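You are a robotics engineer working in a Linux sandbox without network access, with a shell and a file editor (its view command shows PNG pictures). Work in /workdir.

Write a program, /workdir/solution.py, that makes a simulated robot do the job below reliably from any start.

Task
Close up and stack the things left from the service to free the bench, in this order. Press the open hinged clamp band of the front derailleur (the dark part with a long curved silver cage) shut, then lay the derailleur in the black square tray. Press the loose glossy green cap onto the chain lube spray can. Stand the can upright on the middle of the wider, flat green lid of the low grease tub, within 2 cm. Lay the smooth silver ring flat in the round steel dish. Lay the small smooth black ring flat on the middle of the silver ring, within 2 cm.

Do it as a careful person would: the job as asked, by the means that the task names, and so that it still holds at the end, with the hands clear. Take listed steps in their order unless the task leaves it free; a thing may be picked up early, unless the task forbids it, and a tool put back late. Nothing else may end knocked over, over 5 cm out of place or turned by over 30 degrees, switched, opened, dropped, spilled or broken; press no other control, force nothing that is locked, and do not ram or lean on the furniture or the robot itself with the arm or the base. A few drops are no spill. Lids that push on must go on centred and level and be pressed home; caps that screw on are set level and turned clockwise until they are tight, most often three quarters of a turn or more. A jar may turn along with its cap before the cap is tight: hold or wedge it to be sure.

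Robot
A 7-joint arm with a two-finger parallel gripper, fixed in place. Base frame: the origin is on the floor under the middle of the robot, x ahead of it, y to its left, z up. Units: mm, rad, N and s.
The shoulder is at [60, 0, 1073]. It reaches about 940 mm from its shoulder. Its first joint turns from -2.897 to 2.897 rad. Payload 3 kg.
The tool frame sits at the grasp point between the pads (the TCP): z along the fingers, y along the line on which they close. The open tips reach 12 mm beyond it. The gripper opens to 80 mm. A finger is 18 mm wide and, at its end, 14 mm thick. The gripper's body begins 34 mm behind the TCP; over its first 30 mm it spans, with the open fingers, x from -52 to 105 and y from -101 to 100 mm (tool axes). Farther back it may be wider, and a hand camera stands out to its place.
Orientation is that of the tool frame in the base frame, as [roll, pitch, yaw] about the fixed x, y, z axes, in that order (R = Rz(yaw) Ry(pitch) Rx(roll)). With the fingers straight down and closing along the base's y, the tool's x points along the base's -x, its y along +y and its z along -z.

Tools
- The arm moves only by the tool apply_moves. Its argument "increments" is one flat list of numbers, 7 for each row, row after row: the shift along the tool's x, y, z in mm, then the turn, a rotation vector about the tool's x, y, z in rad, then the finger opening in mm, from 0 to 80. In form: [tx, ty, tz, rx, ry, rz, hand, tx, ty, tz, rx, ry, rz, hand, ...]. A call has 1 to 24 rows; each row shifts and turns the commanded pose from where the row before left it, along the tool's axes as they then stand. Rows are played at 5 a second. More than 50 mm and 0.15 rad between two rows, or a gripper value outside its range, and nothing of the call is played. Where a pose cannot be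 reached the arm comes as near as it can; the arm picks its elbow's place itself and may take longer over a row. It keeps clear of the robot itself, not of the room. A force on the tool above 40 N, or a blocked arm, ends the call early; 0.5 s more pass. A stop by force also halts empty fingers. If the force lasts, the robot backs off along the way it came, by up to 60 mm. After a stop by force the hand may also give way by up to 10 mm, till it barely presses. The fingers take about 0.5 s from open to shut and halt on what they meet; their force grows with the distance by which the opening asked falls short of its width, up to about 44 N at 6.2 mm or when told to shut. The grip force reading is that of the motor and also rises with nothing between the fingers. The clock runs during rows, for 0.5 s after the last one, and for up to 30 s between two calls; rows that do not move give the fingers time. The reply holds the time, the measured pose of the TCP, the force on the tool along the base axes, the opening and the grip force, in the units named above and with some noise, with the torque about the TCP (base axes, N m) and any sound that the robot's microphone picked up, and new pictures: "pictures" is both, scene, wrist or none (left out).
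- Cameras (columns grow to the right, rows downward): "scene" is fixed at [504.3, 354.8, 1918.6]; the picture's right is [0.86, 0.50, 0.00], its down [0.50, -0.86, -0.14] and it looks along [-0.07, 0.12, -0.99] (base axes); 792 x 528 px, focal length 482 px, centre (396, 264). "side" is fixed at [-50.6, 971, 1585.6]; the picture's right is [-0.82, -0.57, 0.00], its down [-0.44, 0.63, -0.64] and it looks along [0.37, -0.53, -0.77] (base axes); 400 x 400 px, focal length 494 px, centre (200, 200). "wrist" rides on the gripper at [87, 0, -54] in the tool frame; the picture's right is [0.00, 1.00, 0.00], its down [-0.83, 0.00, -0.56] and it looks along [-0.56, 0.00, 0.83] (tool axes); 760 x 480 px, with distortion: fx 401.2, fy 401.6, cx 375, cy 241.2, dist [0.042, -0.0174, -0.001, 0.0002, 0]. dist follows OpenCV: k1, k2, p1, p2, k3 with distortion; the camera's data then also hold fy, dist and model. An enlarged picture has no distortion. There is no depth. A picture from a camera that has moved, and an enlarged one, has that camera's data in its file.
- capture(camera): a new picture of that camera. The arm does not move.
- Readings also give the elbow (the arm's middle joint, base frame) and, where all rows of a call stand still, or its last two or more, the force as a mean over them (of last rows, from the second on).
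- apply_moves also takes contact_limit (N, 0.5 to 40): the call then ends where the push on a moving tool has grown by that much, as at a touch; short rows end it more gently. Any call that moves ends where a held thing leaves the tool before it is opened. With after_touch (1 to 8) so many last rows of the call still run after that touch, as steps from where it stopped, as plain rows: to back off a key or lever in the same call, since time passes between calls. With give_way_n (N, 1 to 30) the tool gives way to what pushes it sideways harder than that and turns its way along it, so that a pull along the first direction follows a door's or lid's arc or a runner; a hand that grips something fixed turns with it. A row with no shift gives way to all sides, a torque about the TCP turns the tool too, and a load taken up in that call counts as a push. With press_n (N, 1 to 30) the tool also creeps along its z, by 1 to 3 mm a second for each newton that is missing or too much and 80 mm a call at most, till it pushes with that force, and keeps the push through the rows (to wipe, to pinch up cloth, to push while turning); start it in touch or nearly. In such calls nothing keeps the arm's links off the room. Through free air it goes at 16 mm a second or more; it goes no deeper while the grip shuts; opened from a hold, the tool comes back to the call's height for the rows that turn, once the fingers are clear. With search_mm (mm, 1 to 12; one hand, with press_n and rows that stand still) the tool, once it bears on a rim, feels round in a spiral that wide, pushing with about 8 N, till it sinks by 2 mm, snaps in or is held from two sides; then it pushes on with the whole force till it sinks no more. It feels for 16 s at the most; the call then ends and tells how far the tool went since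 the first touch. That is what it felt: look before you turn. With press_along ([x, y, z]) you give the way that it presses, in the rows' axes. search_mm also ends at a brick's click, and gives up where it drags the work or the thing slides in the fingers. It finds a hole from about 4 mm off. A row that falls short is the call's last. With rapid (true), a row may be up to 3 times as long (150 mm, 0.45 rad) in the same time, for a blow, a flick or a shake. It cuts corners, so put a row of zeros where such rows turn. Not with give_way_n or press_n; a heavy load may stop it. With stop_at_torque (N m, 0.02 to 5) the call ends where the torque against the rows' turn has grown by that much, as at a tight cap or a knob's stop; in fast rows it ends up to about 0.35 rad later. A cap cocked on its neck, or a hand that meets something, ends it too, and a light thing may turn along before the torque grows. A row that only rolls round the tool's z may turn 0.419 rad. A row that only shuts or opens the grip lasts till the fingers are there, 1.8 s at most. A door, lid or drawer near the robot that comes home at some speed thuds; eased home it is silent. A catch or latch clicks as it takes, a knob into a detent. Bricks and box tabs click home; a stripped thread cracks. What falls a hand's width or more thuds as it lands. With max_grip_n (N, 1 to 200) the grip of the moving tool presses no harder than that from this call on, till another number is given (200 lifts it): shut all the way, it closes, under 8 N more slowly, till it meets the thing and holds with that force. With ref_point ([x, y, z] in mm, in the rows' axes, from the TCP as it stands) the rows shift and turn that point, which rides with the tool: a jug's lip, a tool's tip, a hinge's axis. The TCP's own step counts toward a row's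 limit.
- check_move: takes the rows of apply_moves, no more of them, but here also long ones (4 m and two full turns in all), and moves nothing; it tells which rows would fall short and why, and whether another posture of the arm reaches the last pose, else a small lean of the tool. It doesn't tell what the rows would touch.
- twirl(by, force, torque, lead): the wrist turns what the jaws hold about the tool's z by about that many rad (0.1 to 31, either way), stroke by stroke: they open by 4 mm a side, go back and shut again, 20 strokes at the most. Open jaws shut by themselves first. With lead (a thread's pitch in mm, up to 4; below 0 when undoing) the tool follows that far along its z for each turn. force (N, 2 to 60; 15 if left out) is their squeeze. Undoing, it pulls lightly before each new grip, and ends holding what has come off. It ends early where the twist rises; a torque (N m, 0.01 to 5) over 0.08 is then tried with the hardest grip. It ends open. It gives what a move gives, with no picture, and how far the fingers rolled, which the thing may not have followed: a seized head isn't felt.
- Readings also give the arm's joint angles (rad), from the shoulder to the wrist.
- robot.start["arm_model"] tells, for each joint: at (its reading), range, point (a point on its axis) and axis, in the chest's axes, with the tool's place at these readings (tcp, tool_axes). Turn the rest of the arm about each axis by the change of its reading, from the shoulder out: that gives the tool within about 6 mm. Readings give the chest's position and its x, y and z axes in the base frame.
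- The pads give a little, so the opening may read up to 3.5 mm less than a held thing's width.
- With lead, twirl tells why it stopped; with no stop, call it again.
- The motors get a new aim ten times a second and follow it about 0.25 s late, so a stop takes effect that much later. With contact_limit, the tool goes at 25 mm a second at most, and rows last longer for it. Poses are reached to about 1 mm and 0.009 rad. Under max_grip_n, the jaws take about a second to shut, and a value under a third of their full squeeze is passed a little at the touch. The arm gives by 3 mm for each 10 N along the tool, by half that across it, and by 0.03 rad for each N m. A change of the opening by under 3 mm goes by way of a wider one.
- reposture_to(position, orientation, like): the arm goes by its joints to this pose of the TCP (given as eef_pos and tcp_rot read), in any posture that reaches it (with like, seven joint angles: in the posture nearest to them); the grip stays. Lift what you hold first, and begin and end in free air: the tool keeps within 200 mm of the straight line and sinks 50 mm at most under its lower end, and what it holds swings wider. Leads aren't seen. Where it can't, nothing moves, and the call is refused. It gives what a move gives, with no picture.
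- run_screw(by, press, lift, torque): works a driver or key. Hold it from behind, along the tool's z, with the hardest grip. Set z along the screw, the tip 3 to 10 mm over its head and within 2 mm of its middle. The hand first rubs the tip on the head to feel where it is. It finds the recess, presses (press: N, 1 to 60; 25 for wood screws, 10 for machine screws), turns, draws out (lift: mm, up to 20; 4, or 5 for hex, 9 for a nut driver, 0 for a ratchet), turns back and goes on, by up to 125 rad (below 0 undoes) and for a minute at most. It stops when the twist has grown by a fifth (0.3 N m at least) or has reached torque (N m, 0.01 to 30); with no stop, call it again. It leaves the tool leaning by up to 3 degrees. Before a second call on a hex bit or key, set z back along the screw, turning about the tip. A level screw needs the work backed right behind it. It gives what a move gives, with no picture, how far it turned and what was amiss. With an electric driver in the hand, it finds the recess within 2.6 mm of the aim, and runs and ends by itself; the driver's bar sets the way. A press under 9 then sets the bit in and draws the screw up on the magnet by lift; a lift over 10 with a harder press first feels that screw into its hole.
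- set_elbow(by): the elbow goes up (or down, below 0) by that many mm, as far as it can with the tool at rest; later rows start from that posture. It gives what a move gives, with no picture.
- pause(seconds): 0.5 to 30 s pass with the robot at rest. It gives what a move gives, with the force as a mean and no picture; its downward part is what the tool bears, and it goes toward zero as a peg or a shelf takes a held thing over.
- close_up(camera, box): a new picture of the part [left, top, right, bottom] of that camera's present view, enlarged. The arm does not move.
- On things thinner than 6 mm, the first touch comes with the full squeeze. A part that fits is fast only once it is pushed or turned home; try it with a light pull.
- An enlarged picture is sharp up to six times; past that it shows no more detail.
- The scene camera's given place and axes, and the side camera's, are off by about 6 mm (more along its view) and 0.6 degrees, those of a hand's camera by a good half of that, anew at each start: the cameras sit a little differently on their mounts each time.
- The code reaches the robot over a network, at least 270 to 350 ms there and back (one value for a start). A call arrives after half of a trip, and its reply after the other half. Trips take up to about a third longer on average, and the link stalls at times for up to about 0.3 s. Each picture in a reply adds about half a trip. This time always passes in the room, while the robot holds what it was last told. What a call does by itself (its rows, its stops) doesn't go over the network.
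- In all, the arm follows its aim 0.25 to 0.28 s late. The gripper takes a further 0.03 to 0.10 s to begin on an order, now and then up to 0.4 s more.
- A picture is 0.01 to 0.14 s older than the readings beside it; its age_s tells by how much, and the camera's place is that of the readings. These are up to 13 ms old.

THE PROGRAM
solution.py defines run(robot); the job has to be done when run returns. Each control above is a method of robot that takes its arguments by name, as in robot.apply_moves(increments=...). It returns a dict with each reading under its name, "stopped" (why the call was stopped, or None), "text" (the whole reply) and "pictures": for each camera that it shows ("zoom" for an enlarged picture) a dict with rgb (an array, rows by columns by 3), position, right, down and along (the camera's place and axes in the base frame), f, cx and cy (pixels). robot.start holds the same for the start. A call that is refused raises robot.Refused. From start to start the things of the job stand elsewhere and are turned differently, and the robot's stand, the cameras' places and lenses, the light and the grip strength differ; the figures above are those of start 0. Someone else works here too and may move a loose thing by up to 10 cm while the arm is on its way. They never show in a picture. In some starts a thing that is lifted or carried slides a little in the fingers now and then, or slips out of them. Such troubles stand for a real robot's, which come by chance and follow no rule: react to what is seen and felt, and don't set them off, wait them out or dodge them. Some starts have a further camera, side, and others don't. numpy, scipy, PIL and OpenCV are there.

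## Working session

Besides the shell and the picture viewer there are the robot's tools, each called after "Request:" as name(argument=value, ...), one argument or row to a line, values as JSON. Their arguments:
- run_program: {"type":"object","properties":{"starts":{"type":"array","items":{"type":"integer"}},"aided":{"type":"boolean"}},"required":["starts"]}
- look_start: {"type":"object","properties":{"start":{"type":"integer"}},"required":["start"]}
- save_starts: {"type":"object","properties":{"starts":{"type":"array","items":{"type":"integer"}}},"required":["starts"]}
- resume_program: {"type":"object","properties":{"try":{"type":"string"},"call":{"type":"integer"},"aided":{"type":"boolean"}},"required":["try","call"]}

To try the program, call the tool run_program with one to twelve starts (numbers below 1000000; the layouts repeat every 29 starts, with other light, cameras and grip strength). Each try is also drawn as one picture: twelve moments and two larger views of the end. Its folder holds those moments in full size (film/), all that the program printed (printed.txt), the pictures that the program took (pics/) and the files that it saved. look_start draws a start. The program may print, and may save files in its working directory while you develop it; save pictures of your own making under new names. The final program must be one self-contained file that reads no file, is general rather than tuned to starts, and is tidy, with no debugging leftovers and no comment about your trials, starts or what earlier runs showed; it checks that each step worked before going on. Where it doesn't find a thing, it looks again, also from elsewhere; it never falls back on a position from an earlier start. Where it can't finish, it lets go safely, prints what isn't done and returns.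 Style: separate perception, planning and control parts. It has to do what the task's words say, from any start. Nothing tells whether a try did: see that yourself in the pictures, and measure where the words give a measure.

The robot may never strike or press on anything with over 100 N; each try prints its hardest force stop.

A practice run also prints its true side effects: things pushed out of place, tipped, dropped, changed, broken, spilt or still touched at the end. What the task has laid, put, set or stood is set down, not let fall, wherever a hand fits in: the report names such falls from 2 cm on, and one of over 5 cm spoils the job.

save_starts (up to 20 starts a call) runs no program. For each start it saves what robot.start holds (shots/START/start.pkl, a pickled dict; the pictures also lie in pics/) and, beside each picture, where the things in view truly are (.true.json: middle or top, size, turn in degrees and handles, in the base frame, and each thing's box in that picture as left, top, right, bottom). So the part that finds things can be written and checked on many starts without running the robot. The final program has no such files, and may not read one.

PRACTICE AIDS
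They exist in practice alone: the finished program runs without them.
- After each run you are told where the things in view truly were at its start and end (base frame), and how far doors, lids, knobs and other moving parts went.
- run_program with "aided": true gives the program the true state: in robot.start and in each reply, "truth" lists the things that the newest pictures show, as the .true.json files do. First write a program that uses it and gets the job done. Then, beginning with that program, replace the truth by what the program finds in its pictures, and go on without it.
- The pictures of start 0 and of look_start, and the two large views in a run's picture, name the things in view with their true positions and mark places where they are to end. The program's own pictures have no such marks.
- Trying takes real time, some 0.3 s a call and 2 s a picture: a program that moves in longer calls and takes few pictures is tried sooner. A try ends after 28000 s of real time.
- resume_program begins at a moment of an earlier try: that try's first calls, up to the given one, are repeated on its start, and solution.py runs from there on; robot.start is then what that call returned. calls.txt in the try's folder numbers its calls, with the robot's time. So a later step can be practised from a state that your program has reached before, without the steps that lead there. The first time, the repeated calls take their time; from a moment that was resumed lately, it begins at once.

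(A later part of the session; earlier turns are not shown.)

```bash
cd /workdir && wc -l src/*.py && cat src/p0_geometry.py
```

```text
  119 src/p0_geometry.py
  654 src/p1_perception.py
  315 src/p2_planning.py
  333 src/p3_control.py
  169 src/p4_job.py
 1590 total
"""Clear a bicycle repair bench: derailleur, spray can with its cap, and two rings.

The file has five parts: geometry, perception, planning, control and the job itself.
Lengths are in mm, angles in rad and forces in N; poses are in the robot's base frame.
"""
import copy
import math
from collections import namedtuple

import cv2
import numpy as np
from scipy import fft, ndimage
from scipy.optimize import least_squares
from scipy.spatial import cKDTree
from scipy.spatial.transform import Rotation

# ======================================================================================
# Geometry
# ======================================================================================

UP = np.array([0.0, 0.0, 1.0])


def unit(v):
    v = np.asarray(v, float)
    return v / np.linalg.norm(v)


def rot(vector):
    return cv2.Rodrigues(np.asarray(vector, float))[0]


def rotvec(matrix):
    return Rotation.from_matrix(matrix).as_rotvec()


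def about_z(angle):
    return rot([0.0, 0.0, angle])


def heading(angle):
    return np.array([math.cos(angle), math.sin(angle), 0.0])


def wrap(angle):
    return (angle + math.pi) % (2 * math.pi) - math.pi


def swing(a, b):
    """The smallest rotation that takes the unit vector a to b, as a rotation vector."""
    axis = np.cross(a, b)
    sine = np.linalg.norm(axis)
    if sine < 1e-9:
        return np.zeros(3) if np.dot(a, b) > 0 else math.pi * unit(np.cross(a, [0.6, 0.8, 0.0]))
    return axis / sine * math.atan2(sine, np.dot(a, b))


def circle(radius, z, count):
    a = np.arange(count) * 2 * math.pi / count
    return np.column_stack([radius * np.cos(a), radius * np.sin(a), np.full(count, float(z))])


def lattice(*axes):
    return np.stack(np.meshgrid(*axes, indexing="ij"), -1).reshape(-1, len(axes)).astype(float)


def flat_distance(a, b):
    return math.hypot(a[0] - b[0], a[1] - b[1])


class Pose:
    """A rigid placement: position p and rotation matrix R."""

    def __init__(self, p=(0.0, 0.0, 0.0), R=None):
        self.p = np.array(p, float)
        self.R = np.eye(3) if R is None else np.array(R, float)

    def __matmul__(self, other):
        return Pose(self.p + self.R @ other.p, self.R @ other.R)

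    def inverse(self):
        return Pose(-self.R.T @ self.p, self.R.T)

    def world(self, points):
        return np.asarray(points, float) @ self.R.T + self.p

    def local(self, points):
        return (np.asarray(points, float) - self.p) @ self.R

    def shifted(self, by):
        return Pose(self.p + by, self.R)

    def raised(self, by):
        return self.shifted(UP * by)

    def at_height(self, z):
        return self.raised(z - self.p[2])

    def turned(self, vector, centre):
        turn = rot(vector)
        return Pose(centre + turn @ (self.p - centre), turn @ self.R)

    def gap(self, other):
        """Distance and angle to another pose."""
        return np.linalg.norm(self.p - other.p), np.linalg.norm(rotvec(self.R.T @ other.R))

    @property
    def axis(self):
        return self.R[:, 2]

    @property
    def tilt(self):
        return math.acos(np.clip(self.R[2, 2], -1, 1))

    @property
    def yaw(self):
        return math.atan2(self.R[1, 0], self.R[0, 0])
```

```bash
cd /workdir && sed -n 1,340p src/p1_perception.py
```

```text
# ======================================================================================
# Perception: cameras, the shapes of the things, and finding those shapes in pictures
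# ======================================================================================


def camera_pose(picture):
    axes = np.column_stack([picture["right"], picture["down"], picture["along"]])
    return Pose(picture["position"], Rotation.from_matrix(axes).as_matrix())


class View:
    """One picture and its camera's pose as given; mount is a measured correction of that pose."""

    def __init__(self, picture, given=None, mount=None):
        self.rgb = picture["rgb"]
        self.height, self.width = self.rgb.shape[:2]
        self.given = given or camera_pose(picture)
        self.pose = self.given @ (mount or Pose())
        self.focal = np.array([picture["f"], picture.get("fy", picture["f"])])
        self.centre = np.array([picture["cx"], picture["cy"]]) - 0.5
        self.distortion = picture.get("dist")
        self.usable = np.zeros((self.height, self.width), np.float32)
        self.usable[3:-3, 3:-3] = 1
        self.tone = np.log(self.rgb.astype(np.float32) + 15)
        self._slopes = None

    def project(self, points):
        c = self.pose.local(points)
        n = c[..., :2] / np.maximum(c[..., 2:], 1.0)
        if self.distortion is not None:
            k1, k2, p1, p2 = self.distortion[:4]
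            x, y = n[..., 0], n[..., 1]
            r = np.minimum(x * x + y * y, 2.0)
            gain = 1 + k1 * r + k2 * r * r
            n = np.stack([x * gain + 2 * p1 * x * y + p2 * (r + 2 * x * x),
                          y * gain + 2 * p2 * x * y + p1 * (r + 2 * y * y)], -1)
        return n * self.focal + self.centre

    def on_plane(self, pixels, z):
        n = (np.asarray(pixels, float).reshape(-1, 2) - self.centre) / self.focal
        if self.distortion is not None:
            n = cv2.undistortPoints(n[:, None], np.eye(3), np.array(self.distortion, float))[:, 0]
        rays = np.column_stack([n, np.ones(len(n))]) @ self.pose.R.T
        return self.pose.p + rays * ((z - self.pose.p[2]) / np.minimum(rays[:, 2:], -1e-3))

    def mm_per_pixel(self, points):
        return np.maximum(self.pose.local(points)[..., 2], 1.0) / self.focal[0]

    @staticmethod
    def sample(image, pixels):
        grid = np.clip(pixels, -9, 9000).astype(np.float32)
        grid = grid if grid.ndim == 3 else grid[:, None]
        values = cv2.remap(image, grid, None, cv2.INTER_LINEAR)
        return values.reshape(pixels.shape[:-1] + image.shape[2:])

    def sees(self, pixels):
        return self.sample(self.usable, pixels) > 0.99

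    def hide(self, points, margin=4):
        """Leave out the part of the picture that the hull of these points covers."""
        points = points[self.pose.local(points)[:, 2] > 8]
        if len(points) > 2:
            hull = cv2.convexHull(np.clip(self.project(points), -4000, 4000).astype(np.int32))
            cv2.fillConvexPoly(self.usable, hull, 0)
            cv2.polylines(self.usable, [hull], True, 0, 2 * margin)

    def colours(self, points):
        """The colours at those of the points that are in view."""
        pixels = self.project(points)
        return self.sample(self.rgb, pixels)[self.sees(pixels)].astype(float) + 1

    @property
    def slopes(self):
        if self._slopes is None:
            self._slopes = tone_slopes(self.tone, 0.8)
        return self._slopes

    def from_above(self, corner, cells, step):
        """The picture laid flat on a level plane: its tones, and where they are usable."""
        grid = lattice(np.arange(cells[0]), np.arange(cells[1]), [0]) * step + corner
        pixels = self.project(grid).reshape(cells[0], cells[1], 2)
        shrink = step / float(np.median(self.mm_per_pixel(grid[::97])))
        tone = cv2.GaussianBlur(self.tone, (0, 0), 0.4 * shrink) if shrink > 1.2 else self.tone
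        return self.sample(tone, pixels), self.sees(pixels)


def tone_slopes(tone, sigma):
    """Slopes of the three colour tones along the columns and along the rows."""
    smooth = cv2.GaussianBlur(tone, (0, 0), sigma)
    return cv2.Scharr(smooth, -1, 1, 0, scale=1 / 32), cv2.Scharr(smooth, -1, 0, 1, scale=1 / 32)


# ---------------------------------------------------------------------------- shapes


def trace(corners, spacing, closed=True):
    """Points and tangents along a polyline."""
    corners = np.asarray(corners, float)
    if closed:
        corners = np.vstack([corners, corners[:1]])
    steps = np.diff(corners, axis=0)
    ends = np.cumsum(np.linalg.norm(steps, axis=1))
    along = np.arange(spacing / 2, ends[-1], spacing)
    side = np.searchsorted(ends, along)
    tangents = steps[side] / np.linalg.norm(steps[side], axis=1, keepdims=True)
    return corners[side + 1] - tangents * (ends[side] - along)[:, None], tangents


def level(corners, z):
    return np.column_stack([np.asarray(corners, float), np.full(len(corners), float(z))])


def oval(x, y, short, long, degrees, z):
    return Pose([x, y, z], about_z(math.radians(degrees))).world(circle(0.5, 0, 24) * [short, long, 1])


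def rounded_box(half_x, half_y, radius, z):
    arc = circle(radius, 0, 24)
    return np.vstack([arc[np.arange(6 * k, 6 * k + 7) % 24] + [sx * (half_x - radius), sy * (half_y - radius), z]
                      for k, (sx, sy) in enumerate([(1, 1), (-1, 1), (-1, -1), (1, -1)])])


def joined(traces):
    return np.vstack([t[0] for t in traces]), np.vstack([t[1] for t in traces])


class Turned:
    """A round thing: its section as (radius, height) corners, with the origin under its foot.

    rims are the circles that show as edges, walls the stretches whose outline shows, and
    marks the circles that are looked for from above.
    """

    def __init__(self, name, section, rims, walls, marks, looks_right):
        self.name, self.rims, self.walls, self.looks_right = name, rims, walls, looks_right
        self.radius, self.height = np.max(section, axis=0)
        self.turns, self.step = [0.0], min(1.6, self.radius / 14)
        self.marks = [(z, trace(circle(r, 0, 72), 0.7), 1.0) for r, z in marks]
        self.hull = np.vstack([circle(r, z, 20) for r, z in section if r > 0])
        self.parts = [self.hull]
        outline = np.vstack([section, trace(level(section, 0), 11)[0][:, :2]])
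        self.skin = np.vstack([circle(r, z, 1 + int(0.7 * r)) for r, z in outline])
        solid = np.zeros((int(self.height * 4) + 17, int(self.radius * 4) + 17), np.uint8)
        cv2.fillPoly(solid, [np.round(np.array(section) * 4 + 8).astype(np.int32)], 1)
        self._solid = solid > 0

    def blocks(self, points, eye, start=1.5):
        """Which of the points (own frame) the thing's own body hides from the eye."""
        rays = eye - points
        rays /= np.linalg.norm(rays, axis=1, keepdims=True)
        along = np.arange(start, math.hypot(2 * self.radius, self.height), 1.0)
        q = points[:, None] + rays[:, None] * along[None, :, None]
        row = np.clip(q[..., 2] * 4 + 8.5, 0, self._solid.shape[0] - 1).astype(int)
        column = np.clip(np.hypot(q[..., 0], q[..., 1]) * 4 + 8.5, 0, self._solid.shape[1] - 1).astype(int)
        return self._solid[row, column].sum(1) > 1

    def edges(self, eye):
        """Points and tangents (own frame) of the edges that show from the eye."""
        points, tangents = joined([trace(circle(r, z, 72), 1.2 + r / 25) for r, z in self.rims])
        outward = points * [1, 1, 0] / np.hypot(points[:, :1], points[:, 1:2])
        hidden = self.blocks(points + 0.5 * outward, eye) & self.blocks(points - 0.5 * outward, eye)
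        traces = [(points[~hidden], tangents[~hidden])]
        away, bearing = math.hypot(eye[0], eye[1]), math.atan2(eye[1], eye[0])
        for r0, z0, r1, z1 in self.walls:
            cosine = (r0 + (r1 - r0) * (eye[2] - z0) / (z1 - z0)) / max(away, 1e-6)
            for side in (-1, 1) if abs(cosine) < 0.95 else ():
                out = heading(bearing + side * math.acos(cosine))
                line, along = trace([out * r0 + UP * z0, out * r1 + UP * z1], 2.0, closed=False)
                hidden = self.blocks(line + out, eye)
                traces.append((line[~hidden], along[~hidden]))
        return joined(traces)


class Rounded(Turned):
    """A convex, glossy round thing: its highlights wander, so only its outline and rims count."""

    def __init__(self, name, section, rims, marks, looks_right):
        super().__init__(name, section, rims, [], marks, looks_right)
        self._surface = np.vstack([circle(r, z, 90) for r, z in section if r > 0])

    def edges(self, eye):
        middle = UP * self.height / 2
        rays = (self._surface - eye) @ rot(swing(UP, unit(middle - eye)))
        flat = rays[:, :2] / rays[:, 2:] * np.linalg.norm(middle - eye)
        order = cv2.convexHull(flat.astype(np.float32), returnPoints=False)[:, 0]
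        order = np.append(order, order[0])
        ends = np.append(0, np.cumsum(np.linalg.norm(np.diff(flat[order], axis=0), axis=1)))
        along = np.arange(0.5, ends[-1] - 0.5, 1.5)
        before, after = (np.column_stack([np.interp(along + k, ends, c) for c in self._surface[order].T])
                         for k in (-0.5, 0.5))
        outline = (before + after) / 2, (after - before) / np.linalg.norm(after - before, axis=1, keepdims=True)
        return joined([outline, super().edges(eye)]) if self.rims else outline


class Outlined:
    """A thing known by lines on it; marks are the level ones that are looked for from above."""

    def __init__(self, name, lines, marks, parts, turns, step, looks_right):
        self.name, self.marks, self.turns, self.step, self.looks_right = name, marks, turns, step, looks_right
        self.parts = parts
        self.hull = self.skin = np.vstack(parts)
        self._edges = joined(lines)
        self.radius = np.hypot(self.hull[:, 0], self.hull[:, 1]).max()
        self.height = self.hull[:, 2].max()

    def edges(self, eye):
        return self._edges


def brightness(view, pose, points):
    colours = view.colours(pose.world(points))
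    return colours.mean(1) if len(colours) > 3 else np.full(1, np.nan)


def is_green(colours):
    return (colours[..., 1] > 1.16 * colours[..., 0] + 3) & (colours[..., 1] > 1.06 * colours[..., 2] + 2)


def green_share(view, pose, points):
    colours = view.colours(pose.world(points))
    return is_green(colours).mean() if len(colours) > 3 else np.nan


def disc(radius, z):
    return np.vstack([circle(radius * k / 4, z, 10 * k) for k in range(1, 5)])


def looks_black_ring(view, pose):
    """Its glossy top may shine, so it is told by being thin: the ground shows in and around it."""
    close, apart = (np.median(brightness(view, pose, circle(r, 10, 40))) for r in (21, 28))
    hole = np.percentile(brightness(view, pose, disc(10, 10)), 80)
    return 0.68 < close / apart < 1.05 and 0.78 < close / hole < 1.45


def looks_silver_ring(view, pose):
    band = brightness(view, pose, circle(18.5, 12, 40))
    around = np.median(brightness(view, pose, circle(31, 6, 40)))
    return np.percentile(band, 20) > 0.5 * around and not green_share(view, pose, circle(18.5, 12, 40)) > 0.3


def looks_dish(view, pose):
    return np.median(brightness(view, pose, disc(50, 13))) > 0.8 * np.median(brightness(view, pose, circle(88, 20, 60)))


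def looks_cap(view, pose):
    return green_share(view, pose, disc(24, 30)) > 0.55


def looks_tub(view, pose):
    return green_share(view, pose, circle(38, 49, 60)) > 0.8


def looks_can(view, pose):
    nozzle = np.median(brightness(view, pose, disc(6, 161)))
    return nozzle > 70 and not green_share(view, pose, disc(24, 142)) > 0.4


def looks_capped_can(view, pose):
    return green_share(view, pose, disc(24, 160)) > 0.55


def looks_tray(view, pose):
    inside = np.median(brightness(view, pose, lattice(np.arange(-70, 71, 14), np.arange(-84, 85, 14), [25])))
    return inside < 0.75 * np.median(brightness(view, pose, trace(rounded_box(108, 124, 20, 25), 8)[0]))


def looks_derailleur(view, pose):
    return np.median(brightness(view, pose, lattice([-6, 0, 6, 12], np.arange(-42, 25, 5), [12]))) < 170


def ring_shape(name, inner, outer, height, looks_right):
    section = [(inner, 0), (outer, 0), (outer, height), (inner, height)]
    top = [(inner, height), (outer, height)]
    return Turned(name, section, top + [(outer, 0)], [(outer, 0, outer, height)], top, looks_right)


BLACK_RING = ring_shape("black ring", 14.5, 17.35, 9.8, looks_black_ring)
SILVER_RING = ring_shape("silver ring", 14.5, 22.1, 11.8, looks_silver_ring)
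DISH_FLOOR = 13.2
DISH = Turned("steel dish", [(0, 0), (64, 0), (74.2, 41.6), (72, 41.6), (63.2, 12.7), (0, 12.7)],
              [(74.2, 41.6), (63.2, 12.7)], [], [(74.2, 41.6), (63.2, 12.7)], looks_dish)
CAP_SECTION = [(32.5, 0), (31.7, 41), (31.3, 42.9), (30.2, 44.5), (28.6, 45.6), (26.7, 46), (0, 46)]
CAP = Rounded("green cap", [(0, 0)] + CAP_SECTION, [], [(31.5, 43)], looks_cap)
TUB = Turned("grease tub", [(0, 0), (39, 0), (39, 35), (43, 35), (43, 47.5), (42, 49), (0, 49)],
             [(42.5, 48.6), (38.9, 1.5)], [(39, 0, 39, 35)], [(42.5, 48.5)], looks_tub)
CAN = Turned("spray can", [(0, 0), (32.6, 0), (32.6, 125), (24, 141), (16.5, 146), (16.5, 149.5), (8, 149.5),
                           (8, 161.5), (0, 161.5)],
             [(32.7, 0), (32.5, 124), (16.2, 149.4), (13.1, 149.5), (7.8, 160)], [(32.6, 3, 32.6, 123)],
             [(32.6, 2), (32.5, 124), (16.2, 149.5), (13.1, 149.5), (7.8, 160)], looks_can)
CAP_SEAT = 130.3
CAPPED_CAN = Rounded("capped spray can", [(0, 0), (32.6, 0)] + [(r, CAP_SEAT + z) for r, z in CAP_SECTION],
                     [(32.6, CAP_SEAT)], [(31.5, 173), (32.6, 2)], looks_capped_can)

TRAY_FLOOR, TRAY_RIM, TRAY_INSIDE = 3.5, 34.0, (73.0, 88.0)
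TRAY = Outlined("black tray",
                [trace(rounded_box(87.5, 102.8, 13, TRAY_RIM), 4), trace(rounded_box(81.7, 97, 13, TRAY_RIM), 8)],
                [(TRAY_RIM, trace(rounded_box(87.5, 102.8, 13, 0), 1.5), 1.0)],
                [np.vstack([trace(rounded_box(73 + k, 88 + k, 13, z), 8)[0] for k, z in [(3, 3), (9, 34), (15, 34)]])],
                np.radians(np.arange(0, 180, 3)), 2.5, looks_tray)

# The derailleur's frame: z up from its foot, x along the clamp's hinge towards the cage.
HINGE = np.array([-26.2, -22.7, 17.0])
BAND_CENTRE, BAND_RADIUS, BAND_WIDTH = np.array([-26.2, -4.7, 17.3]), 17.2, 16.0
CAGE_TOP = [(-1.4, -85.5), (-4.9, -78.9), (18.6, -65.5), (21.5, -57.5), (34.9, -37.5), (45.2, -13.1), (49.9, 13.2),
            (47.2, 31.4), (37.7, 44.3), (40.4, 52.0), (51.8, 53.2), (65.2, 48.9), (69.1, 42.2), (66.0, 8.0),
            (56.9, -27.5), (40.5, -56.0), (19.8, -74.9)]
CAGE_HOLES = [(51.3, 43.0, 6.1, 21.9, 77), (56.6, 19.4, 8.0, 20.6, 4), (54.1, -6.2, 6.6, 6.6, 0),
              (50.3, -23.9, 6.7, 6.7, 0), (37.9, -45.8, 9.8, 24.8, 144)]
CAGE_LOW = [(-16.2, -92.0), (-20.2, -84.8), (3.8, -70.7), (6.3, -62.4), (19.5, -41.5), (29.5, -15.0), (34.3, 11.0),
            (31.8, 27.0), (22.3, 40.0), (25.0, 48.5)]
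FOOT = [(-12.5, -30), (-9, -43), (-3, -50.5), (4, -52.2), (11, -50), (17, -42), (22, -30), (26, -10), (26, 5),
        (22, 18), (16, 29), (8, 34), (0, 34)]
CABLE_ARM = [(34, 52), (31, 62), (29.5, 75), (30.5, 88), (34.5, 102), (38, 114), (38, 126)]


def derailleur_shape():
    cage = [level(CAGE_TOP, 51.7)] + [oval(*hole, 51.7) for hole in CAGE_HOLES]
    screws = [oval(-3.5, y, 7.4, 7.4, 0, 27.5) for y in (12, 27.3)]
    low = trace(level(CAGE_LOW, 34.5), 2.0, closed=False)
    foot = trace(level(FOOT, 6), 2.0, closed=False)
    lines = [trace(loop, 1.5) for loop in cage + screws + [oval(4.7, -9.6, 15.2, 15.2, 0, 5.5)]] + [low, foot]
    marks = [(51.7, joined([trace(loop, 1.0) for loop in cage]), 3.0), (34.5, low, 1.0)]
    top, under, base, arm = (trace(level(line, z), 8)[0] for line, z in
                             [(CAGE_TOP, 52), (CAGE_LOW, 33), (FOOT, 0), (CABLE_ARM, 36)])
    parts = [np.vstack([top, under, base]), np.vstack([arm - [4, 0, 0], arm + [4, 0, 5]]),
             lattice([-35, -19], [-24, -12, 0, 12, 22], [0, 17, 34])]
    return Outlined("derailleur", lines, marks, parts, np.radians(np.arange(0, 360, 4)), 1.6, looks_derailleur)


DERAILLEUR = derailleur_shape()


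def band_edges(angle):
    """The edges of the clamp's hinged half (derailleur's frame) when it is open by the angle."""
    arc = [BAND_CENTRE - HINGE + BAND_RADIUS * np.array([0, math.cos(a), math.sin(a)])
           for a in np.radians(np.arange(170, 14, -5))]
    side, lug = np.array([BAND_WIDTH / 2, 0, 0]), np.array([0, 45.0, 4.5])
    points, tangents = joined([trace(np.vstack([arc, lug]) + k * side, 1.0, closed=False) for k in (-1, 1)]
                              + [trace([lug - side, lug + side], 0.7, closed=False)])
    hinge = Pose(HINGE, rot([angle, 0, 0]))
```

```bash
cd /workdir && sed -n 340,660p src/p1_perception.py
```

```text
    hinge = Pose(HINGE, rot([angle, 0, 0]))
    return hinge.world(points), tangents @ hinge.R.T


def finger_hulls(opening):
    """Corners (tool frame) of the tip and of the shank of each finger."""
    half = opening / 2
    tip = lattice([-9.5, 9.5], [half - 1, half + 14], [-8, 11])
    shank = np.vstack([lattice([-10, 10], [half, half + 15], [-6]), lattice([-11, 11], [half + 3, half + 29], [-36])])
    return [hull * [1, side, 1] for side in (-1, 1) for hull in (tip, shank)]


# ---------------------------------------------------------------------------- fitting


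def edge_profiles(view, points, tangents, offsets):
    """Edge strength across the projected edges, at offsets in mm, for the points in view."""
    pixels = view.project(points)
    along = view.project(points + 0.3 * tangents) - pixels
    scale = view.mm_per_pixel(points)
    length = np.linalg.norm(along, axis=1)
    keep = view.sees(pixels) & (length * scale > 0.05)
    if not keep.any():
        return keep, None, None, None, None
    pixels, scale, along = pixels[keep], scale[keep], along[keep] / length[keep, None]
    normals = along[:, ::-1] * [1, -1]
    spots = pixels[:, None] + normals[:, None] * (offsets[None, :] / scale[:, None])[..., None]
    gx, gy = (view.sample(slope, spots) for slope in view.slopes)
    across = np.linalg.norm(gx * normals[:, None, :1] + gy * normals[:, None, 1:], axis=2)
    askew = np.linalg.norm(gx * along[:, None, :1] + gy * along[:, None, 1:], axis=2)
    return keep, pixels, normals, scale, np.maximum(across - 1.5 * askew, 0) * view.sees(spots)


def saturated(strength):
    return strength ** 2 / (strength ** 2 + 0.025 ** 2)


def support(view, points, tangents, slack=0.5):
    """How well the picture bears out these edges (0 to 1), and the share of them in view."""
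    slack = max(slack, 0.7 * float(np.median(view.mm_per_pixel(points))))
    keep, _, _, _, strength = edge_profiles(view, points, tangents, np.linspace(-slack, slack, 5))
    return (float(saturated(strength.max(1)).mean()) if keep.any() else 0.0), float(keep.mean())


def shape_support(view, shape, pose):
    points, tangents = shape.edges(pose.local(view.pose.p))
    return support(view, pose.world(points), tangents @ pose.R.T)


def edge_matches(view, shape, pose, reach):
    """For the shape's edge points, the nearest clear edge of the picture within reach."""
    points, tangents = shape.edges(pose.local(view.pose.p))
    if len(points) < 8:
        return None
    reach = max(reach, 1.5 * float(view.mm_per_pixel(pose.world(points.mean(0)))))
    offsets = np.linspace(-reach, reach, 31)
    keep, pixels, normals, scale, strength = edge_profiles(view, pose.world(points), tangents @ pose.R.T, offsets)
    if keep.sum() < 8:
        return None
    before, at, after = strength[:, :-2], strength[:, 1:-1], strength[:, 2:]
    merit = ((at > before) & (at >= after)) * np.sqrt(at) * saturated(at) * np.exp(-(offsets[1:-1] / reach) ** 2)
    rows, best = np.arange(len(at)), merit.argmax(1)
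    before, at, after = before[rows, best], at[rows, best], after[rows, best]
    fraction = np.clip(0.5 * (after - before) / np.maximum(2 * at - before - after, 1e-9), -0.5, 0.5)
    shift = (offsets[1:-1][best] + fraction * (offsets[1] - offsets[0])) / scale
    weight = np.sqrt(saturated(at)) * (merit[rows, best] > 0) * scale
    return view, points[keep], pixels + normals * shift[:, None], normals * weight[:, None]


def fit_shape(views, shape, pose, moves=None, reaches=(3.0, 1.5, 0.8), reluctance=0.03):
    """Move the shape onto the pictures' edges, on its support unless other moves are given.

    moves has a row (shift, turn) in the base frame for each way in which the shape may move.
    """
    if moves is None:
        moves = np.eye(6)[[0, 1] if isinstance(shape, Turned) and abs(pose.axis[2]) > 0.9 else [0, 1, 5]]
    for reach in reaches:
        matches = [m for m in (edge_matches(view, shape, pose, reach) for view in views) if m]
        if not matches:
            break
        middle = pose.world([0, 0, shape.height / 2])

        def moved(x):
            change = x @ moves
            return pose.turned(change[3:] / 40, middle).shifted(change[:3])

        def misfit(x):
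            trial = moved(x)
            terms = [((view.project(trial.world(points)) - pixels) * normals).sum(1)
                     for view, points, pixels, normals in matches]
            return np.concatenate(terms + [reluctance * x])

        pose = moved(least_squares(misfit, np.zeros(len(moves)), loss="cauchy", f_scale=reach / 4, max_nfev=25).x)
    return pose


SURE_MATCH = 0.6


class Sighting:
    """Where a shape was seen: its score in the search, its edges' match and the share in view."""

    def __init__(self, view, shape, pose, score=0.0):
        self.pose, self.score = pose, score
        self.match, self.share = shape_support(view, shape, pose)


def refitted(view, shape, sighting):
    """A fit may catch on the wrong one of two close edges; try it from all around as well."""
    for offset in circle(4.5, 0, 8) if sighting.match < 0.88 else ():
        trial = Sighting(view, shape, fit_shape([view], shape, sighting.pose.shifted(offset)))
        if trial.match > sighting.match + 0.03 and trial.share > 0.9 * sighting.share:
            sighting = trial
    return sighting


def direction_field(view, corner, cells, step):
    """Edges of the picture laid flat, as complex numbers at twice their normal's angle."""
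    tone, usable = view.from_above(corner, cells, step)
    along_y, along_x = tone_slopes(tone, 0.9)
    doubled = ((along_x + 1j * along_y) ** 2).sum(2)
    usable = cv2.erode(usable.astype(np.uint8), np.ones((5, 5)))
    return (doubled / (np.abs(doubled) + 0.035 ** 2) * usable).astype(np.complex64)


def search_upright(view, shape, low, high, base, count=4):
    """The likeliest upright poses of the shape on a support at height base, within a box."""
    step = max(shape.step, 0.75 * float(view.mm_per_pixel(np.append((low + high) / 2, base))))
    pad = shape.radius + 4 * step
    corner = np.array([low[0] - pad, low[1] - pad, base])
    cells = [fft.next_fast_len(int((high[k] - low[k] + 2 * pad) / step)) for k in (0, 1)]
    fields = {z: fft.fft2(direction_field(view, corner + UP * z, cells, step)) for z in {m[0] for m in shape.marks}}
    total = sum(weight for _, _, weight in shape.marks)
    best, best_turn = np.full(cells, -1.0, np.float32), np.zeros(cells, np.float32)
    for turn in shape.turns:
        R, product = about_z(turn), 0
        for z, (points, tangents), weight in shape.marks:
            cell = np.round(points @ R.T / step).astype(int)
            t = tangents @ R.T
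            stencil = np.zeros(cells, np.complex64)
            np.add.at(stencil, (cell[:, 0], cell[:, 1]), -(t[:, 0] + 1j * t[:, 1]) ** 2 * weight / total / len(t))
            product = product + fields[z] * np.conj(fft.fft2(stencil))
        score = fft.ifft2(product).real
        best_turn[score > best] = turn
        best = np.maximum(best, score)
    edge = int(pad / step)
    inner = np.zeros(cells, bool)
    inner[edge:-edge, edge:-edge] = True
    peaks = np.argwhere(inner & (best > 0.2) & (best == ndimage.maximum_filter(best, int(14 / step))))
    found = []
    for i, j in sorted(peaks, key=lambda cell: -best[cell[0], cell[1]])[:30]:
        pose = Pose(corner + [i * step, j * step, 0], about_z(best_turn[i, j]))
        sighting = Sighting(view, shape, fit_shape([view], shape, pose), float(best[i, j]))
        if shape.looks_right(view, sighting.pose):
            found.append(sighting)
            if len(found) == count:
                break
    return sorted(found, key=lambda s: -s.match - s.score)


def band_opening(view, pose):
    """The angle by which the derailleur's band stands open in the picture."""
    angles = np.radians(np.arange(0, 111, 5))
    edges = [band_edges(angle) for angle in angles]
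    return angles[np.argmax([support(view, pose.world(p), t @ pose.R.T)[0] for p, t in edges])]


def held_pose(view, shape, expected, tool):
    """Where a held thing is: between the pads it can only slide and turn about their line."""
    x, y, z = tool.R.T
    moves = np.array([[*x, 0, 0, 0], [*y, 0, 0, 0], [*z, 0, 0, 0], [0, 0, 0, *y]])
    best = Sighting(view, shape, fit_shape([view], shape, expected, moves[1:2]))
    for count, reaches in (3, (3.0, 1.5, 0.8)), (3, (10.0, 6.0, 3.0, 1.5, 0.8)), (4, (10.0, 6.0, 3.0, 1.5, 0.8)):
        trial = Sighting(view, shape, fit_shape([view], shape, expected, moves[:count], reaches, 0.3))
        if trial.match > best.match + 0.1 and trial.share > 0.8 * best.share and trial.pose.gap(expected)[0] < 18:
            best = trial
    return best.pose


def clutter(view, centre, half):
    """Points of a level square at which the picture shows the edges of things."""
    corner = centre - [half, half, 0]
    tone, usable = view.from_above(corner, (int(half * 2), int(half * 2)), 1.0)
    strength = np.hypot(*tone_slopes(tone, 1.0)).mean(2) * cv2.erode(usable.astype(np.uint8), np.ones((7, 7)))
    if not strength.any():
        return np.zeros((0, 3))
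    busy = strength > 3 * np.percentile(strength[strength > 0], 40) + 0.025
    cells = np.argwhere(cv2.blur(busy.astype(np.float32), (3, 3))[::3, ::3] > 0.3) * 3
    return level(cells, 0) + corner


# ---------------------------------------------------------------------------- calibration


def peak_offset(scores):
    """The place of the highest score, between cells, and how firm it is in each direction."""
    i, j = np.unravel_index(scores.argmax(), scores.shape)
    if scores[i, j] < 0.7 or min(i, j) == 0 or max(i, j) == len(scores) - 1:
        return None
    q = scores[i - 1:i + 2, j - 1:j + 2]
    cross = (q[2, 2] + q[0, 0] - q[0, 2] - q[2, 0]) / 4
    bend = -np.array([[q[2, 1] + q[0, 1] - 2 * q[1, 1], cross], [cross, q[1, 2] + q[1, 0] - 2 * q[1, 1]]])
    firmness, directions = np.linalg.eigh(bend)
    if firmness[0] < 1e-4:
        return None
    fraction = np.linalg.solve(bend, [q[2, 1] - q[0, 1], q[1, 2] - q[1, 0]]) / 2
    if np.abs(fraction).max() > 1.5:
        return None
    return np.array([i, j]) - len(scores) // 2 + fraction, (directions * np.sqrt(firmness / firmness[1])).T


def grain_ties(views, centre, reach, half=220, patch=16):
    """Pairs of rays from two pictures that meet the same spot of the bench's grain."""
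    corner, flats, ties = centre - [half, half, 0], [], []
    for view in views:
        tone, usable = view.from_above(corner, (2 * half, 2 * half), 1.0)
        grey = tone.mean(2)
        dark = ndimage.maximum_filter(grey < np.percentile(grey, 80) - 0.7, 9)
        grain = cv2.GaussianBlur(grey, (0, 0), 0.8) - cv2.GaussianBlur(grey, (0, 0), 4)
        flats.append((view, grain, ndimage.minimum_filter(usable & ~dark, 2 * patch)))
    spots = lattice(*[np.arange(patch + reach, 2 * half - patch - reach, 20)] * 2).astype(int)
    for k, (first, grain, plain) in enumerate(flats):
        for second, other, also_plain in flats[k + 1:]:
            for i, j in spots[(plain & also_plain)[spots[:, 0], spots[:, 1]]]:
                wide = patch + reach
                peak = peak_offset(cv2.matchTemplate(other[i - wide:i + wide, j - wide:j + wide],
                                                     grain[i - patch:i + patch, j - patch:j + patch],
                                                     cv2.TM_CCOEFF_NORMED))
                if peak:
                    spot = corner + [i, j, 0]
                    rays = first.pose.local(spot), second.pose.local(spot + [*peak[0], 0])
                    ties.append(([first.given.p, second.given.p], [first.given.R, second.given.R], rays, peak[1]))
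    return [np.array(column) for column in zip(*ties)]


def calibrate(views, centre):
    """The hand camera's mount correction and the bench's height, or None if they stay unsure."""
    x = np.append(np.zeros(6), centre[2])
    for reach in (28, 5):
        for view in views:
            view.pose = view.given @ Pose(x[:3], rot(x[3:6] / 300))
        ties = grain_ties(views, np.append(centre[:2], x[6]), reach)
        if not ties or len(ties[0]) < 40:
            return None
        places, axes, rays, firmness = ties

        def misfit(y):
            eyes = places + axes @ y[:3]
            lines = np.einsum("nkij,nkj->nki", axes, rays @ rot(y[3:6] / 300).T)
            spots = (eyes + lines * (y[6] - eyes[..., 2:]) / lines[..., 2:])[..., :2]
            return np.append(np.einsum("nij,nj->ni", firmness, spots[:, 0] - spots[:, 1]), 0.02 * y[:6])

        for scale in (3.0, 1.0, 0.3):
            x = least_squares(misfit, x, loss="cauchy", f_scale=scale).x
    if np.median(np.abs(misfit(x))) > 0.3:
        return None
    return Pose(x[:3], rot(x[3:6] / 300)), x[6]


# ---------------------------------------------------------------------------- the bench

CARRIERS = {TRAY: (TRAY_FLOOR, 85), DISH: (DISH_FLOOR, 60), TUB: (TUB.height, 32), SILVER_RING: (SILVER_RING.height, 14)}
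MAY_REST_ON = {DERAILLEUR: [TRAY], CAP: [DISH, TUB], CAPPED_CAN: [TUB], SILVER_RING: [DISH],
               BLACK_RING: [DISH, SILVER_RING]}


class Bench:
    """What is known of the bench: its height, and where each thing was last seen."""

    def __init__(self):
        self.height = 760.0  # A usual workbench, until calibration has measured this one.
        self.poses = {}

    def set_height(self, height):
        self.poses = {shape: pose.raised(height - self.height) for shape, pose in self.poses.items()}
        self.height = height

    def supports(self, shape):
        """The top, middle and radius of each known thing on which this shape may rest."""
        return [(self.poses[c].p[2] + CARRIERS[c][0], self.poses[c].p, CARRIERS[c][1])
                for c in MAY_REST_ON.get(shape, []) if c in self.poses]

    def rest_height(self, shape, point):
        return max([self.height] + [top for top, middle, radius in self.supports(shape)
                                    if flat_distance(point, middle) < radius])

    def candidates(self, view, shape, low, high):
        """Sightings of the shape within a box, on the bench or on what may carry it."""
        found = search_upright(view, shape, low, high, self.height)
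        for top, middle, radius in self.supports(shape):
            if np.all(middle[:2] + radius > low) and np.all(middle[:2] - radius < high):
                found += search_upright(view, shape, middle[:2] - radius, middle[:2] + radius, top, 2)
        return [s for s in found if abs(self.rest_height(shape, s.pose.p) - s.pose.p[2]) < 1]

    def leads(self, view, shape, middle, reach):
        """Likely places of the shape in a far picture, the likeliest first."""
        corners = view.on_plane(lattice([0, view.width], [0, view.height]), self.height)[:, :2]
        low, high = np.maximum(corners.min(0), middle[:2] - reach), np.minimum(corners.max(0), middle[:2] + reach)
        if np.any(high - low < 50):
            return []
        found = [s for s in self.candidates(view, shape, low, high) if flat_distance(s.pose.p, middle) < reach]
        return sorted([s for s in found if s.match + s.score > 1.1], key=lambda s: -s.match - s.score)

    def recognise(self, view, shape, around, reach):
        """Look for the shape near a point of a close picture, and note where it is."""
        found = [s for s in self.candidates(view, shape, around[:2] - reach, around[:2] + reach) if s.share > 0.5]
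        if shape in self.poses:
            again = Sighting(view, shape, fit_shape([view], shape, self.poses[shape]))
            if again.share > 0.12 and again.match > max([s.match - 0.03 for s in found] + [0]):
                found = [again]
        best = found and refitted(view, shape, max(found, key=lambda s: s.match))
        if not best or best.match < SURE_MATCH:
            return None
        self.poses[shape] = best.pose
        return best.pose
```

```bash
cd /workdir && cat src/p2_planning.py
```

```text
# ======================================================================================
# Planning: what the arm reaches, what the hand clears, and how things are held and placed
# ======================================================================================

FINGER_TIP, PALM = 12.0, 34.0
CLUTTER_HEIGHT, TRAVEL_HEIGHT, REACH = 45.0, 265.0, 1000.0
BEARINGS = np.radians(np.arange(0, 360, 15))


def tool_axes(bearing, lean=0.0):
    """Fingers down, the camera's side towards the bearing; lean tips the fingers that way."""
    return about_z(bearing) @ rot([0.0, -lean, 0.0]) @ np.diag([1.0, -1.0, -1.0])


class ArmModel:
    """The arm's joints: which tool poses it reaches with its elbow up, and the ways between them."""

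    def __init__(self, start):
        model, chest = start["arm_model"], np.array(start["chest position"])
        self.angles, self.limits = np.array(model["at"]), np.array(model["range"])
        self.points, self.axes = np.array(model["point"]) + chest, [unit(a) for a in model["axis"]]
        self.tool = Pose(np.array(model["tcp"]) + chest, np.array(model["tool_axes"]).T)
        self.shoulder, self.middle_roll = self.points[0], self.limits[6].mean()

    def forward(self, angles):
        """The tool's pose, and a point on and the direction of each joint's axis."""
        moved, points, axes = Pose(), [], []
        for point, axis, change in zip(self.points, self.axes, angles - self.angles):
            points.append(moved.world(point))
            axes.append(moved.R @ axis)
            turn = rot(axis * change)
            moved = moved @ Pose(point - turn @ point, turn)
        return moved @ self.tool, np.array(points), np.array(axes)

    def solve(self, pose):
        """Joint angles for a tool pose with the upper arm unturned, or None."""
        _, azimuth, _, _, _, roll = self.split(pose)
        angles = np.array([azimuth, 0.5, 0.0, 1.7, 0.0, 0.8, roll])
        low, high = self.limits[:, 0] + 0.08, self.limits[:, 1] - 0.08
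        low[3], low[5] = 0.6, 0.12
        for _ in range(25):
            tool, points, axes = self.forward(angles)
            error = np.append((pose.p - tool.p) / 300, cv2.Rodrigues(pose.R @ tool.R.T)[0])
            if np.linalg.norm(error) < 2e-3:
                return angles
            jacobian = np.vstack([np.cross(axes, tool.p - points).T / 300, axes.T]) * [1, 1, 0, 1, 1, 1, 1]
            step = jacobian.T @ np.linalg.solve(jacobian @ jacobian.T + 1e-3 * np.eye(6), error)
            angles = np.clip(angles + step * min(1.0, 0.5 / np.abs(step).max()), low, high)
        return None

    def strain(self, pose):
        """A cost that grows as the pose takes the joints near their ends; infinite beyond them."""
        q = self.solve(pose)
        if q is None:
            return math.inf
        excess = [1.5 * (abs(q[6] - self.middle_roll) - 1.9), 5 * (1.1 - q[3]), 3 * (0.5 - q[5]), abs(q[4]) - 0.8]
        return float(np.sum(np.maximum(excess, 0) ** 2))

    def split(self, pose):
        """A tool pose as radius, azimuth, height, two angles of lean and the wrist's roll."""
        x, y, _ = pose.p - self.shoulder
        azimuth = math.atan2(y, x)
        R = about_z(-azimuth) @ pose.R
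        lean = swing(-UP, R[:, 2])
        roll = math.pi - Pose(R=rot(-lean) @ R).yaw
        return np.array([math.hypot(x, y), azimuth, pose.p[2], *lean[:2], wrap(roll - self.middle_roll) + self.middle_roll])

    def join(self, parts):
        radius, azimuth, z, lean_x, lean_y, roll = parts
        R = about_z(azimuth) @ rot([lean_x, lean_y, 0.0]) @ tool_axes(math.pi - roll)
        return Pose(self.shoulder + radius * heading(azimuth), R).at_height(z)

    def between(self, start, end, shares):
        a, b = self.split(start), self.split(end)
        return [self.join(a + (b - a) * share) for share in shares]

    def leg(self, start, end, pace):
        """Poses from start to end, at most pace apart, that ease in and out."""
        marks = self.between(start, end, np.linspace(0, 1, 7))
        shift, turn = 6 * np.max([a.gap(b) for a, b in zip(marks, marks[1:])], axis=0)
        count = max(1, math.ceil(math.pi / 2 * max(shift / pace, turn / 0.14)))
        return self.between(start, end, (1 - np.cos(np.arange(1, count + 1) * math.pi / count)) / 2)

    def leaned_out(self, pose, angle):
        """The pose with the fingers tipped away from the shoulder, which adds to the reach."""
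        return pose.turned(angle * heading(self.split(pose)[1] - math.pi / 2), pose.p)


class Hold:
    """A thing in the hand: its shape, its pose in the tool's frame, and where it was taken."""

    def __init__(self, shape, pose, origin=None):
        self.shape, self.pose, self.origin = shape, pose, origin

    def tool_for(self, thing):
        return thing @ self.pose.inverse()


def hand_boxes(opening):
    """The hand as boxes (low corner, high corner) in the tool's frame, the two finger tips first."""
    half = opening / 2
    fingers = [np.sort([(-10, side * half, low), (10, side * (half + thick), high)], axis=0)
               for thick, low, high in [(14.5, -7, 11), (19, -15, -7), (24, -25, -15), (29, -36, -25)] for side in (-1, 1)]
    body = [((-33, -102, -105), (33, 102, -PALM)), ((-54, -40, -105), (0, 40, -PALM - 4)),
            ((0, -50, -95), (106, 50, -PALM)), ((-55, -55, -215), (55, 55, -105)), ((-95, -95, -330), (95, 95, -165))]
    return np.array(fingers + body, float)


def box_distances(boxes, points):
    """The distance from each box to each point."""
    beyond = np.maximum(np.maximum(boxes[:, :1] - points, points - boxes[:, 1:]), 0)
    return np.linalg.norm(beyond, axis=2)


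def round_grips(shape, leans):
    """Ways to hold an upright round thing from above: (cost, TCP in the thing's frame)."""
    grips = []
    for lean in leans:
        depth = min(23.0, (PALM - 4 - 32 * math.sin(lean)) / math.cos(lean))
        lowest = FINGER_TIP * math.cos(lean) + 9 * math.sin(lean) + 1.5
        grips.append((4 * lean, Pose([0, 0, max(shape.height - depth, lowest)], tool_axes(0, lean))))
    return grips


CLAMP_SIDES = [tool_axes(math.pi / 2), tool_axes(-math.pi / 2)]
GRIPS = {DERAILLEUR: [(0.0, Pose([HINGE[0], -14, 24], R)) for R in CLAMP_SIDES],
         CAP: round_grips(CAP, [0, 0.15, 0.3, 0.42, 0.54, 0.66]),
         CAPPED_CAN: round_grips(CAPPED_CAN, [0, 0.15, 0.3, 0.42, 0.54, 0.66]),
         SILVER_RING: round_grips(SILVER_RING, [0, 0.15]), BLACK_RING: round_grips(BLACK_RING, [0, 0.15])}
GRIP_WIDTH = {DERAILLEUR: BAND_WIDTH, CAP: 65.0, CAPPED_CAN: 65.0, SILVER_RING: 44.2, BLACK_RING: 34.7}
SAG = {DERAILLEUR: 20.0}  # Its body may swing down about the band's hinge while it is carried.
GRIP_PLAY = {DERAILLEUR: 10.0, CAP: 15.0, CAPPED_CAN: 15.0, SILVER_RING: 14.0, BLACK_RING: 14.0}


def band_stroke():
    """TCP points (derailleur's frame) at which the shut fingers swing the band nearly shut.

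    The fingers' near edge first pushes the lug over the top; their far edge then bears on the bow.
    """
    lug = [Pose(HINGE, rot([a, 0, 0])).world([0, 39, 4]) + [0, -9, 12.5] for a in np.radians(np.arange(100, 39, -5))]
    bow = [Pose(HINGE, rot([-a, 0, 0])).world([0, 11, 28.5]) + [0, 9, 12.5] for a in np.radians(np.arange(5, 36, 5))]
    return [lug[0] - [0, 7.5, 0.7]] + lug + bow


BAND_PRESSED = BAND_CENTRE + UP * (BAND_RADIUS + 12.8)


class Planner:
    """Chooses tool poses and routes from what is known of the bench."""

    def __init__(self, model, bench):
        self.model, self.bench = model, bench

    def surroundings(self, near, reach, without=()):
        skins = [pose.world(shape.skin) for shape, pose in self.bench.poses.items()
                 if shape not in without and flat_distance(pose.p, near) < reach + shape.radius]
        return np.vstack(skins + [np.full((1, 3), 1e5)])

    def crowding(self, tool, opening, without, litter=None):
        """A cost for how near the hand comes to other things, at a pose and on the way down to it."""
        boxes, points = hand_boxes(opening), self.surroundings(tool.p, 350, without)
        gap = min(box_distances(boxes, tool.raised(rise).local(points)).min() for rise in (0, 40, 90, 150))
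        cost = math.inf if gap < 1 else 6 * max(0.0, 1 - gap / 35) ** 3
        if litter is not None and len(litter):
            gaps = box_distances(boxes[:2], tool.local(level(litter[:, :2], tool.p[2]))).min(0)
            cost += min(3.0, 0.2 * np.maximum(0, 1 - gaps / 10).sum())
        return cost

    def best(self, options, start, opening, without, litter=None):
        """The cheapest of the options (cost, tool pose, ...), with its whole cost first."""
        roll = self.model.split(start)[5]
        ranked = sorted([(option[0] + 0.15 * abs(self.model.split(option[1])[5] - roll), k)
                         for k, option in enumerate(options)])
        best = (math.inf,)
        for cost, k in ranked:
            tool = options[k][1]
            for extra in (lambda: self.model.strain(tool), lambda: self.crowding(tool, opening, without, litter),
                          lambda: self.model.strain(tool.at_height(max(tool.p[2], self.bench.height + TRAVEL_HEIGHT)))):
                if cost < best[0]:
                    cost += extra()
            if cost < best[0]:
                best = (cost, *options[k][1:])
        return best

    def leaning(self, tools, costs=None):
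        """Options for tool poses that may be tipped a little where the arm is short of reach."""
        return [(cost + 25 * angle, self.model.leaned_out(tool, angle))
                for tool, cost in zip(tools, costs or [0.0] * len(tools)) for angle in (0.0, 0.08, 0.16)]

    def pick(self, shape, grip, start, litter=None):
        """The cost and the tool pose for taking the thing with this grip."""
        pose = self.bench.poses[shape]
        if isinstance(shape, Turned):
            options = [(0.0, Pose(pose.p, about_z(bearing)) @ grip) for bearing in BEARINGS]
        else:
            options = self.leaning([pose @ grip])
        return self.best(options, start, GRIP_WIDTH[shape] + GRIP_PLAY[shape], [shape], litter)

    def centred(self, hold, target, rise, start):
        """The cost and the tool pose for setting a round thing on the target's middle."""
        pose = self.bench.poses[target]
        options = [(0.0, hold.tool_for(Pose(pose.p + UP * rise, about_z(bearing)))) for bearing in BEARINGS]
        return self.best(options, start, GRIP_WIDTH[hold.shape] + GRIP_PLAY[hold.shape], [hold.shape, target])

    def in_tray(self, hold, wheels, start):
        """The cost and the tool pose for laying the derailleur on a free part of the tray's floor."""
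        tray = self.bench.poses[TRAY]
        fingers = hold.pose.local(lattice([-10, 10], [-32, -14, 14, 32], [0]))
        low = np.vstack([DERAILLEUR.skin[DERAILLEUR.skin[:, 2] < 1], fingers, lattice([0, 12], [-36, -18, 0, 18], [0])])
        high = DERAILLEUR.skin[DERAILLEUR.skin[:, 2] > 30]
        body = hold.pose.local(np.vstack([lattice([-33, 33], [-102, 102], [0]), lattice([106], [-50, 50], [0])]))
        places = lattice(np.arange(-45, 46, 5), np.arange(-60, 61, 5), [0])
        nearest = cKDTree(np.vstack([wheels[:, :2], [[1e4, 1e4]]]))
        tools, costs = [], []
        for turn in np.radians(np.arange(0, 360, 10)):
            foot, cage, hand = (places[:, None, :2] + (part @ about_z(turn).T)[:, :2] for part in (low, high, body))
            cost = (np.maximum(np.abs(foot) - TRAY_INSIDE + 10, 0).max((1, 2)) * 1.0
                    + np.maximum(9 - nearest.query(foot)[0], 0).sum(1) * 0.3
                    + np.maximum(np.abs(cage) - TRAY_INSIDE - 4, 0).max((1, 2)) * 0.06
                    + np.maximum(np.abs(hand) - TRAY_INSIDE - 35, 0).max((1, 2)) * 0.02
                    + np.linalg.norm(places, axis=1) * 0.01)
            ranges = np.linalg.norm((tray.world(places + about_z(turn) @ hold.pose.inverse().p) - self.model.shoulder)[:, :2], axis=1)
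            for k in {cost.argmin(), (cost + np.maximum(ranges - 765, 0) * 0.1).argmin()}:
                tools.append(hold.tool_for(tray @ Pose(places[k] + UP * TRAY_FLOOR, about_z(turn))))
                costs.append(cost[k])
        return self.best(self.leaning(tools, costs), start, GRIP_WIDTH[DERAILLEUR] + 10, [DERAILLEUR, TRAY])

    def back(self, hold, start):
        """The cost and the tool pose for setting a held thing down where it was taken."""
        turns = BEARINGS if isinstance(hold.shape, Turned) else [0.0]
        options = [(0.0, hold.tool_for(hold.origin @ Pose(R=about_z(turn)))) for turn in turns]
        return self.best(options, start, GRIP_WIDTH[hold.shape] + GRIP_PLAY[hold.shape], [hold.shape])

    def lookout(self, goal, rise, hold):
        """The pose for a last look from above the goal; a leaning hand looks past its load."""
        sideways = goal.axis * [1, 1, 0] if hold else np.zeros(3)
        return goal.raised(rise).shifted(-130 * sideways * (np.linalg.norm(sideways) > 0.1))

    def grip(self, shape, place, start):
        """The grip that serves best both for taking the thing and for the given way of placing it."""
        best, best_cost = None, math.inf
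        for cost, grip in GRIPS[shape]:
            if cost < best_cost:
                cost += self.pick(shape, grip, start)[0]
            if cost < best_cost:
                cost += place(Hold(shape, grip.inverse()))[0]
            if cost < best_cost:
                best, best_cost = grip, cost
        return best

    def band_press(self, start):
        """The cost and the tool pose at which the stroke on the band begins."""
        pose = self.bench.poses[DERAILLEUR]
        return self.best(self.leaning([pose @ Pose(band_stroke()[0], R) for R in CLAMP_SIDES]), start, 0, [DERAILLEUR])

    def viewpoint(self, point, camera, sight, axes, higher=0):
        """The tool pose at travel height from which the point lies along sight (camera's frame)."""
        line = axes @ camera.R @ unit(sight)
        pose = Pose(point - axes @ camera.p, axes)
        height = max(self.bench.height + TRAVEL_HEIGHT, point[2] + 170) + higher
        return pose.shifted(line * (height - pose.p[2]) / line[2])

    def view_of(self, point, camera, start, held, side=None):
        """The cost and a tool pose from which the hand camera sees the point, from a side if one is given.

        Held things stay level.
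        """
        if held:
            axes = [(0.0, about_z(bearing) @ start.R) for bearing in BEARINGS]
        else:
            axes = [(2 * abs(lean), tool_axes(bearing, lean)) for bearing in BEARINGS for lean in (0, 0.3, -0.25)]
        if side is not None:
            axes = [(cost + 3 * (1 - R[:, 0] @ side), R) for cost, R in axes]
        sight = [0, -0.35 if held else -0.1, 1]
        return self.best([(cost, self.viewpoint(point, camera, sight, R)) for cost, R in axes], start, 80, self.bench.poses)

    def calibration_points(self):
        """Points of the bench for the calibration, first those that the hand can go all round."""
        points = [pose.p for pose in self.bench.poses.values()]
        return sorted(points, key=lambda point: abs(flat_distance(point, self.model.shoulder) - 570))[:3] + self.sweep()[:2]

    def calibration_views(self, point, camera):
        """Tool poses that show a point of the bench under well different rolls, leans and ranges."""
        back = self.model.split(Pose(point, tool_axes(0)))[1] + math.pi
        poses = []
        for roll, lean, aside, higher in ((-2.6, 0.5, 0.0, 0), (-1.4, 0.0, 0.4, 0), (1.3, 0.25, -0.4, 0),
                                          (0.0, 0.0, -0.3, 130), (0.0, 0.0, 0.1, 0)):
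            trials = [self.viewpoint(point, camera, [aside, -0.1, 1], tool_axes(back - roll * share, lean), higher)
                      for share in (1.0, 0.8, 0.6, 0.4)]
            poses += [pose for pose in trials if self.model.strain(pose) < 1][:1]
        return poses

    def sweep(self):
        """Points that together cover the bench within reach, nearest to the known things first."""
        points = [self.model.shoulder * [1, 1, 0] + radius * heading(azimuth) + UP * self.bench.height
                  for radius in (480, 760) for azimuth in np.arange(-1.5, 1.9, 240 / radius)]
        known = [pose.p for pose in self.bench.poses.values()] or [points[0]]
        return sorted(points, key=lambda point: min(flat_distance(point, other) for other in known))

    def crossing_height(self, start, goal, opening, hold):
        """The least height at which the hand goes across: high when empty, low but clear with a load."""
        height = self.bench.height + TRAVEL_HEIGHT
        if hold is None:
            return height
        way = self.model.between(start, goal, np.linspace(0, 1, 4 + int(flat_distance(start.p, goal.p) / 25)))
        load = hold.pose.world(np.vstack([hold.shape.hull, hold.shape.hull - UP * SAG.get(hold.shape, 5.0)]))
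        boxes = np.vstack([hand_boxes(opening), [[load.min(0), load.max(0)]]])
        sunk = max(pose.p[2] - pose.world(load)[:, 2].min() for pose in way)
        height = max(min(height, goal.p[2]), self.bench.height + CLUTTER_HEIGHT + sunk)
        points = self.surroundings(start.p, 2000, [hold.shape])
        while min(box_distances(boxes, pose.at_height(height).local(points)).min() for pose in way) < 9:
            height += 10
        return height
```

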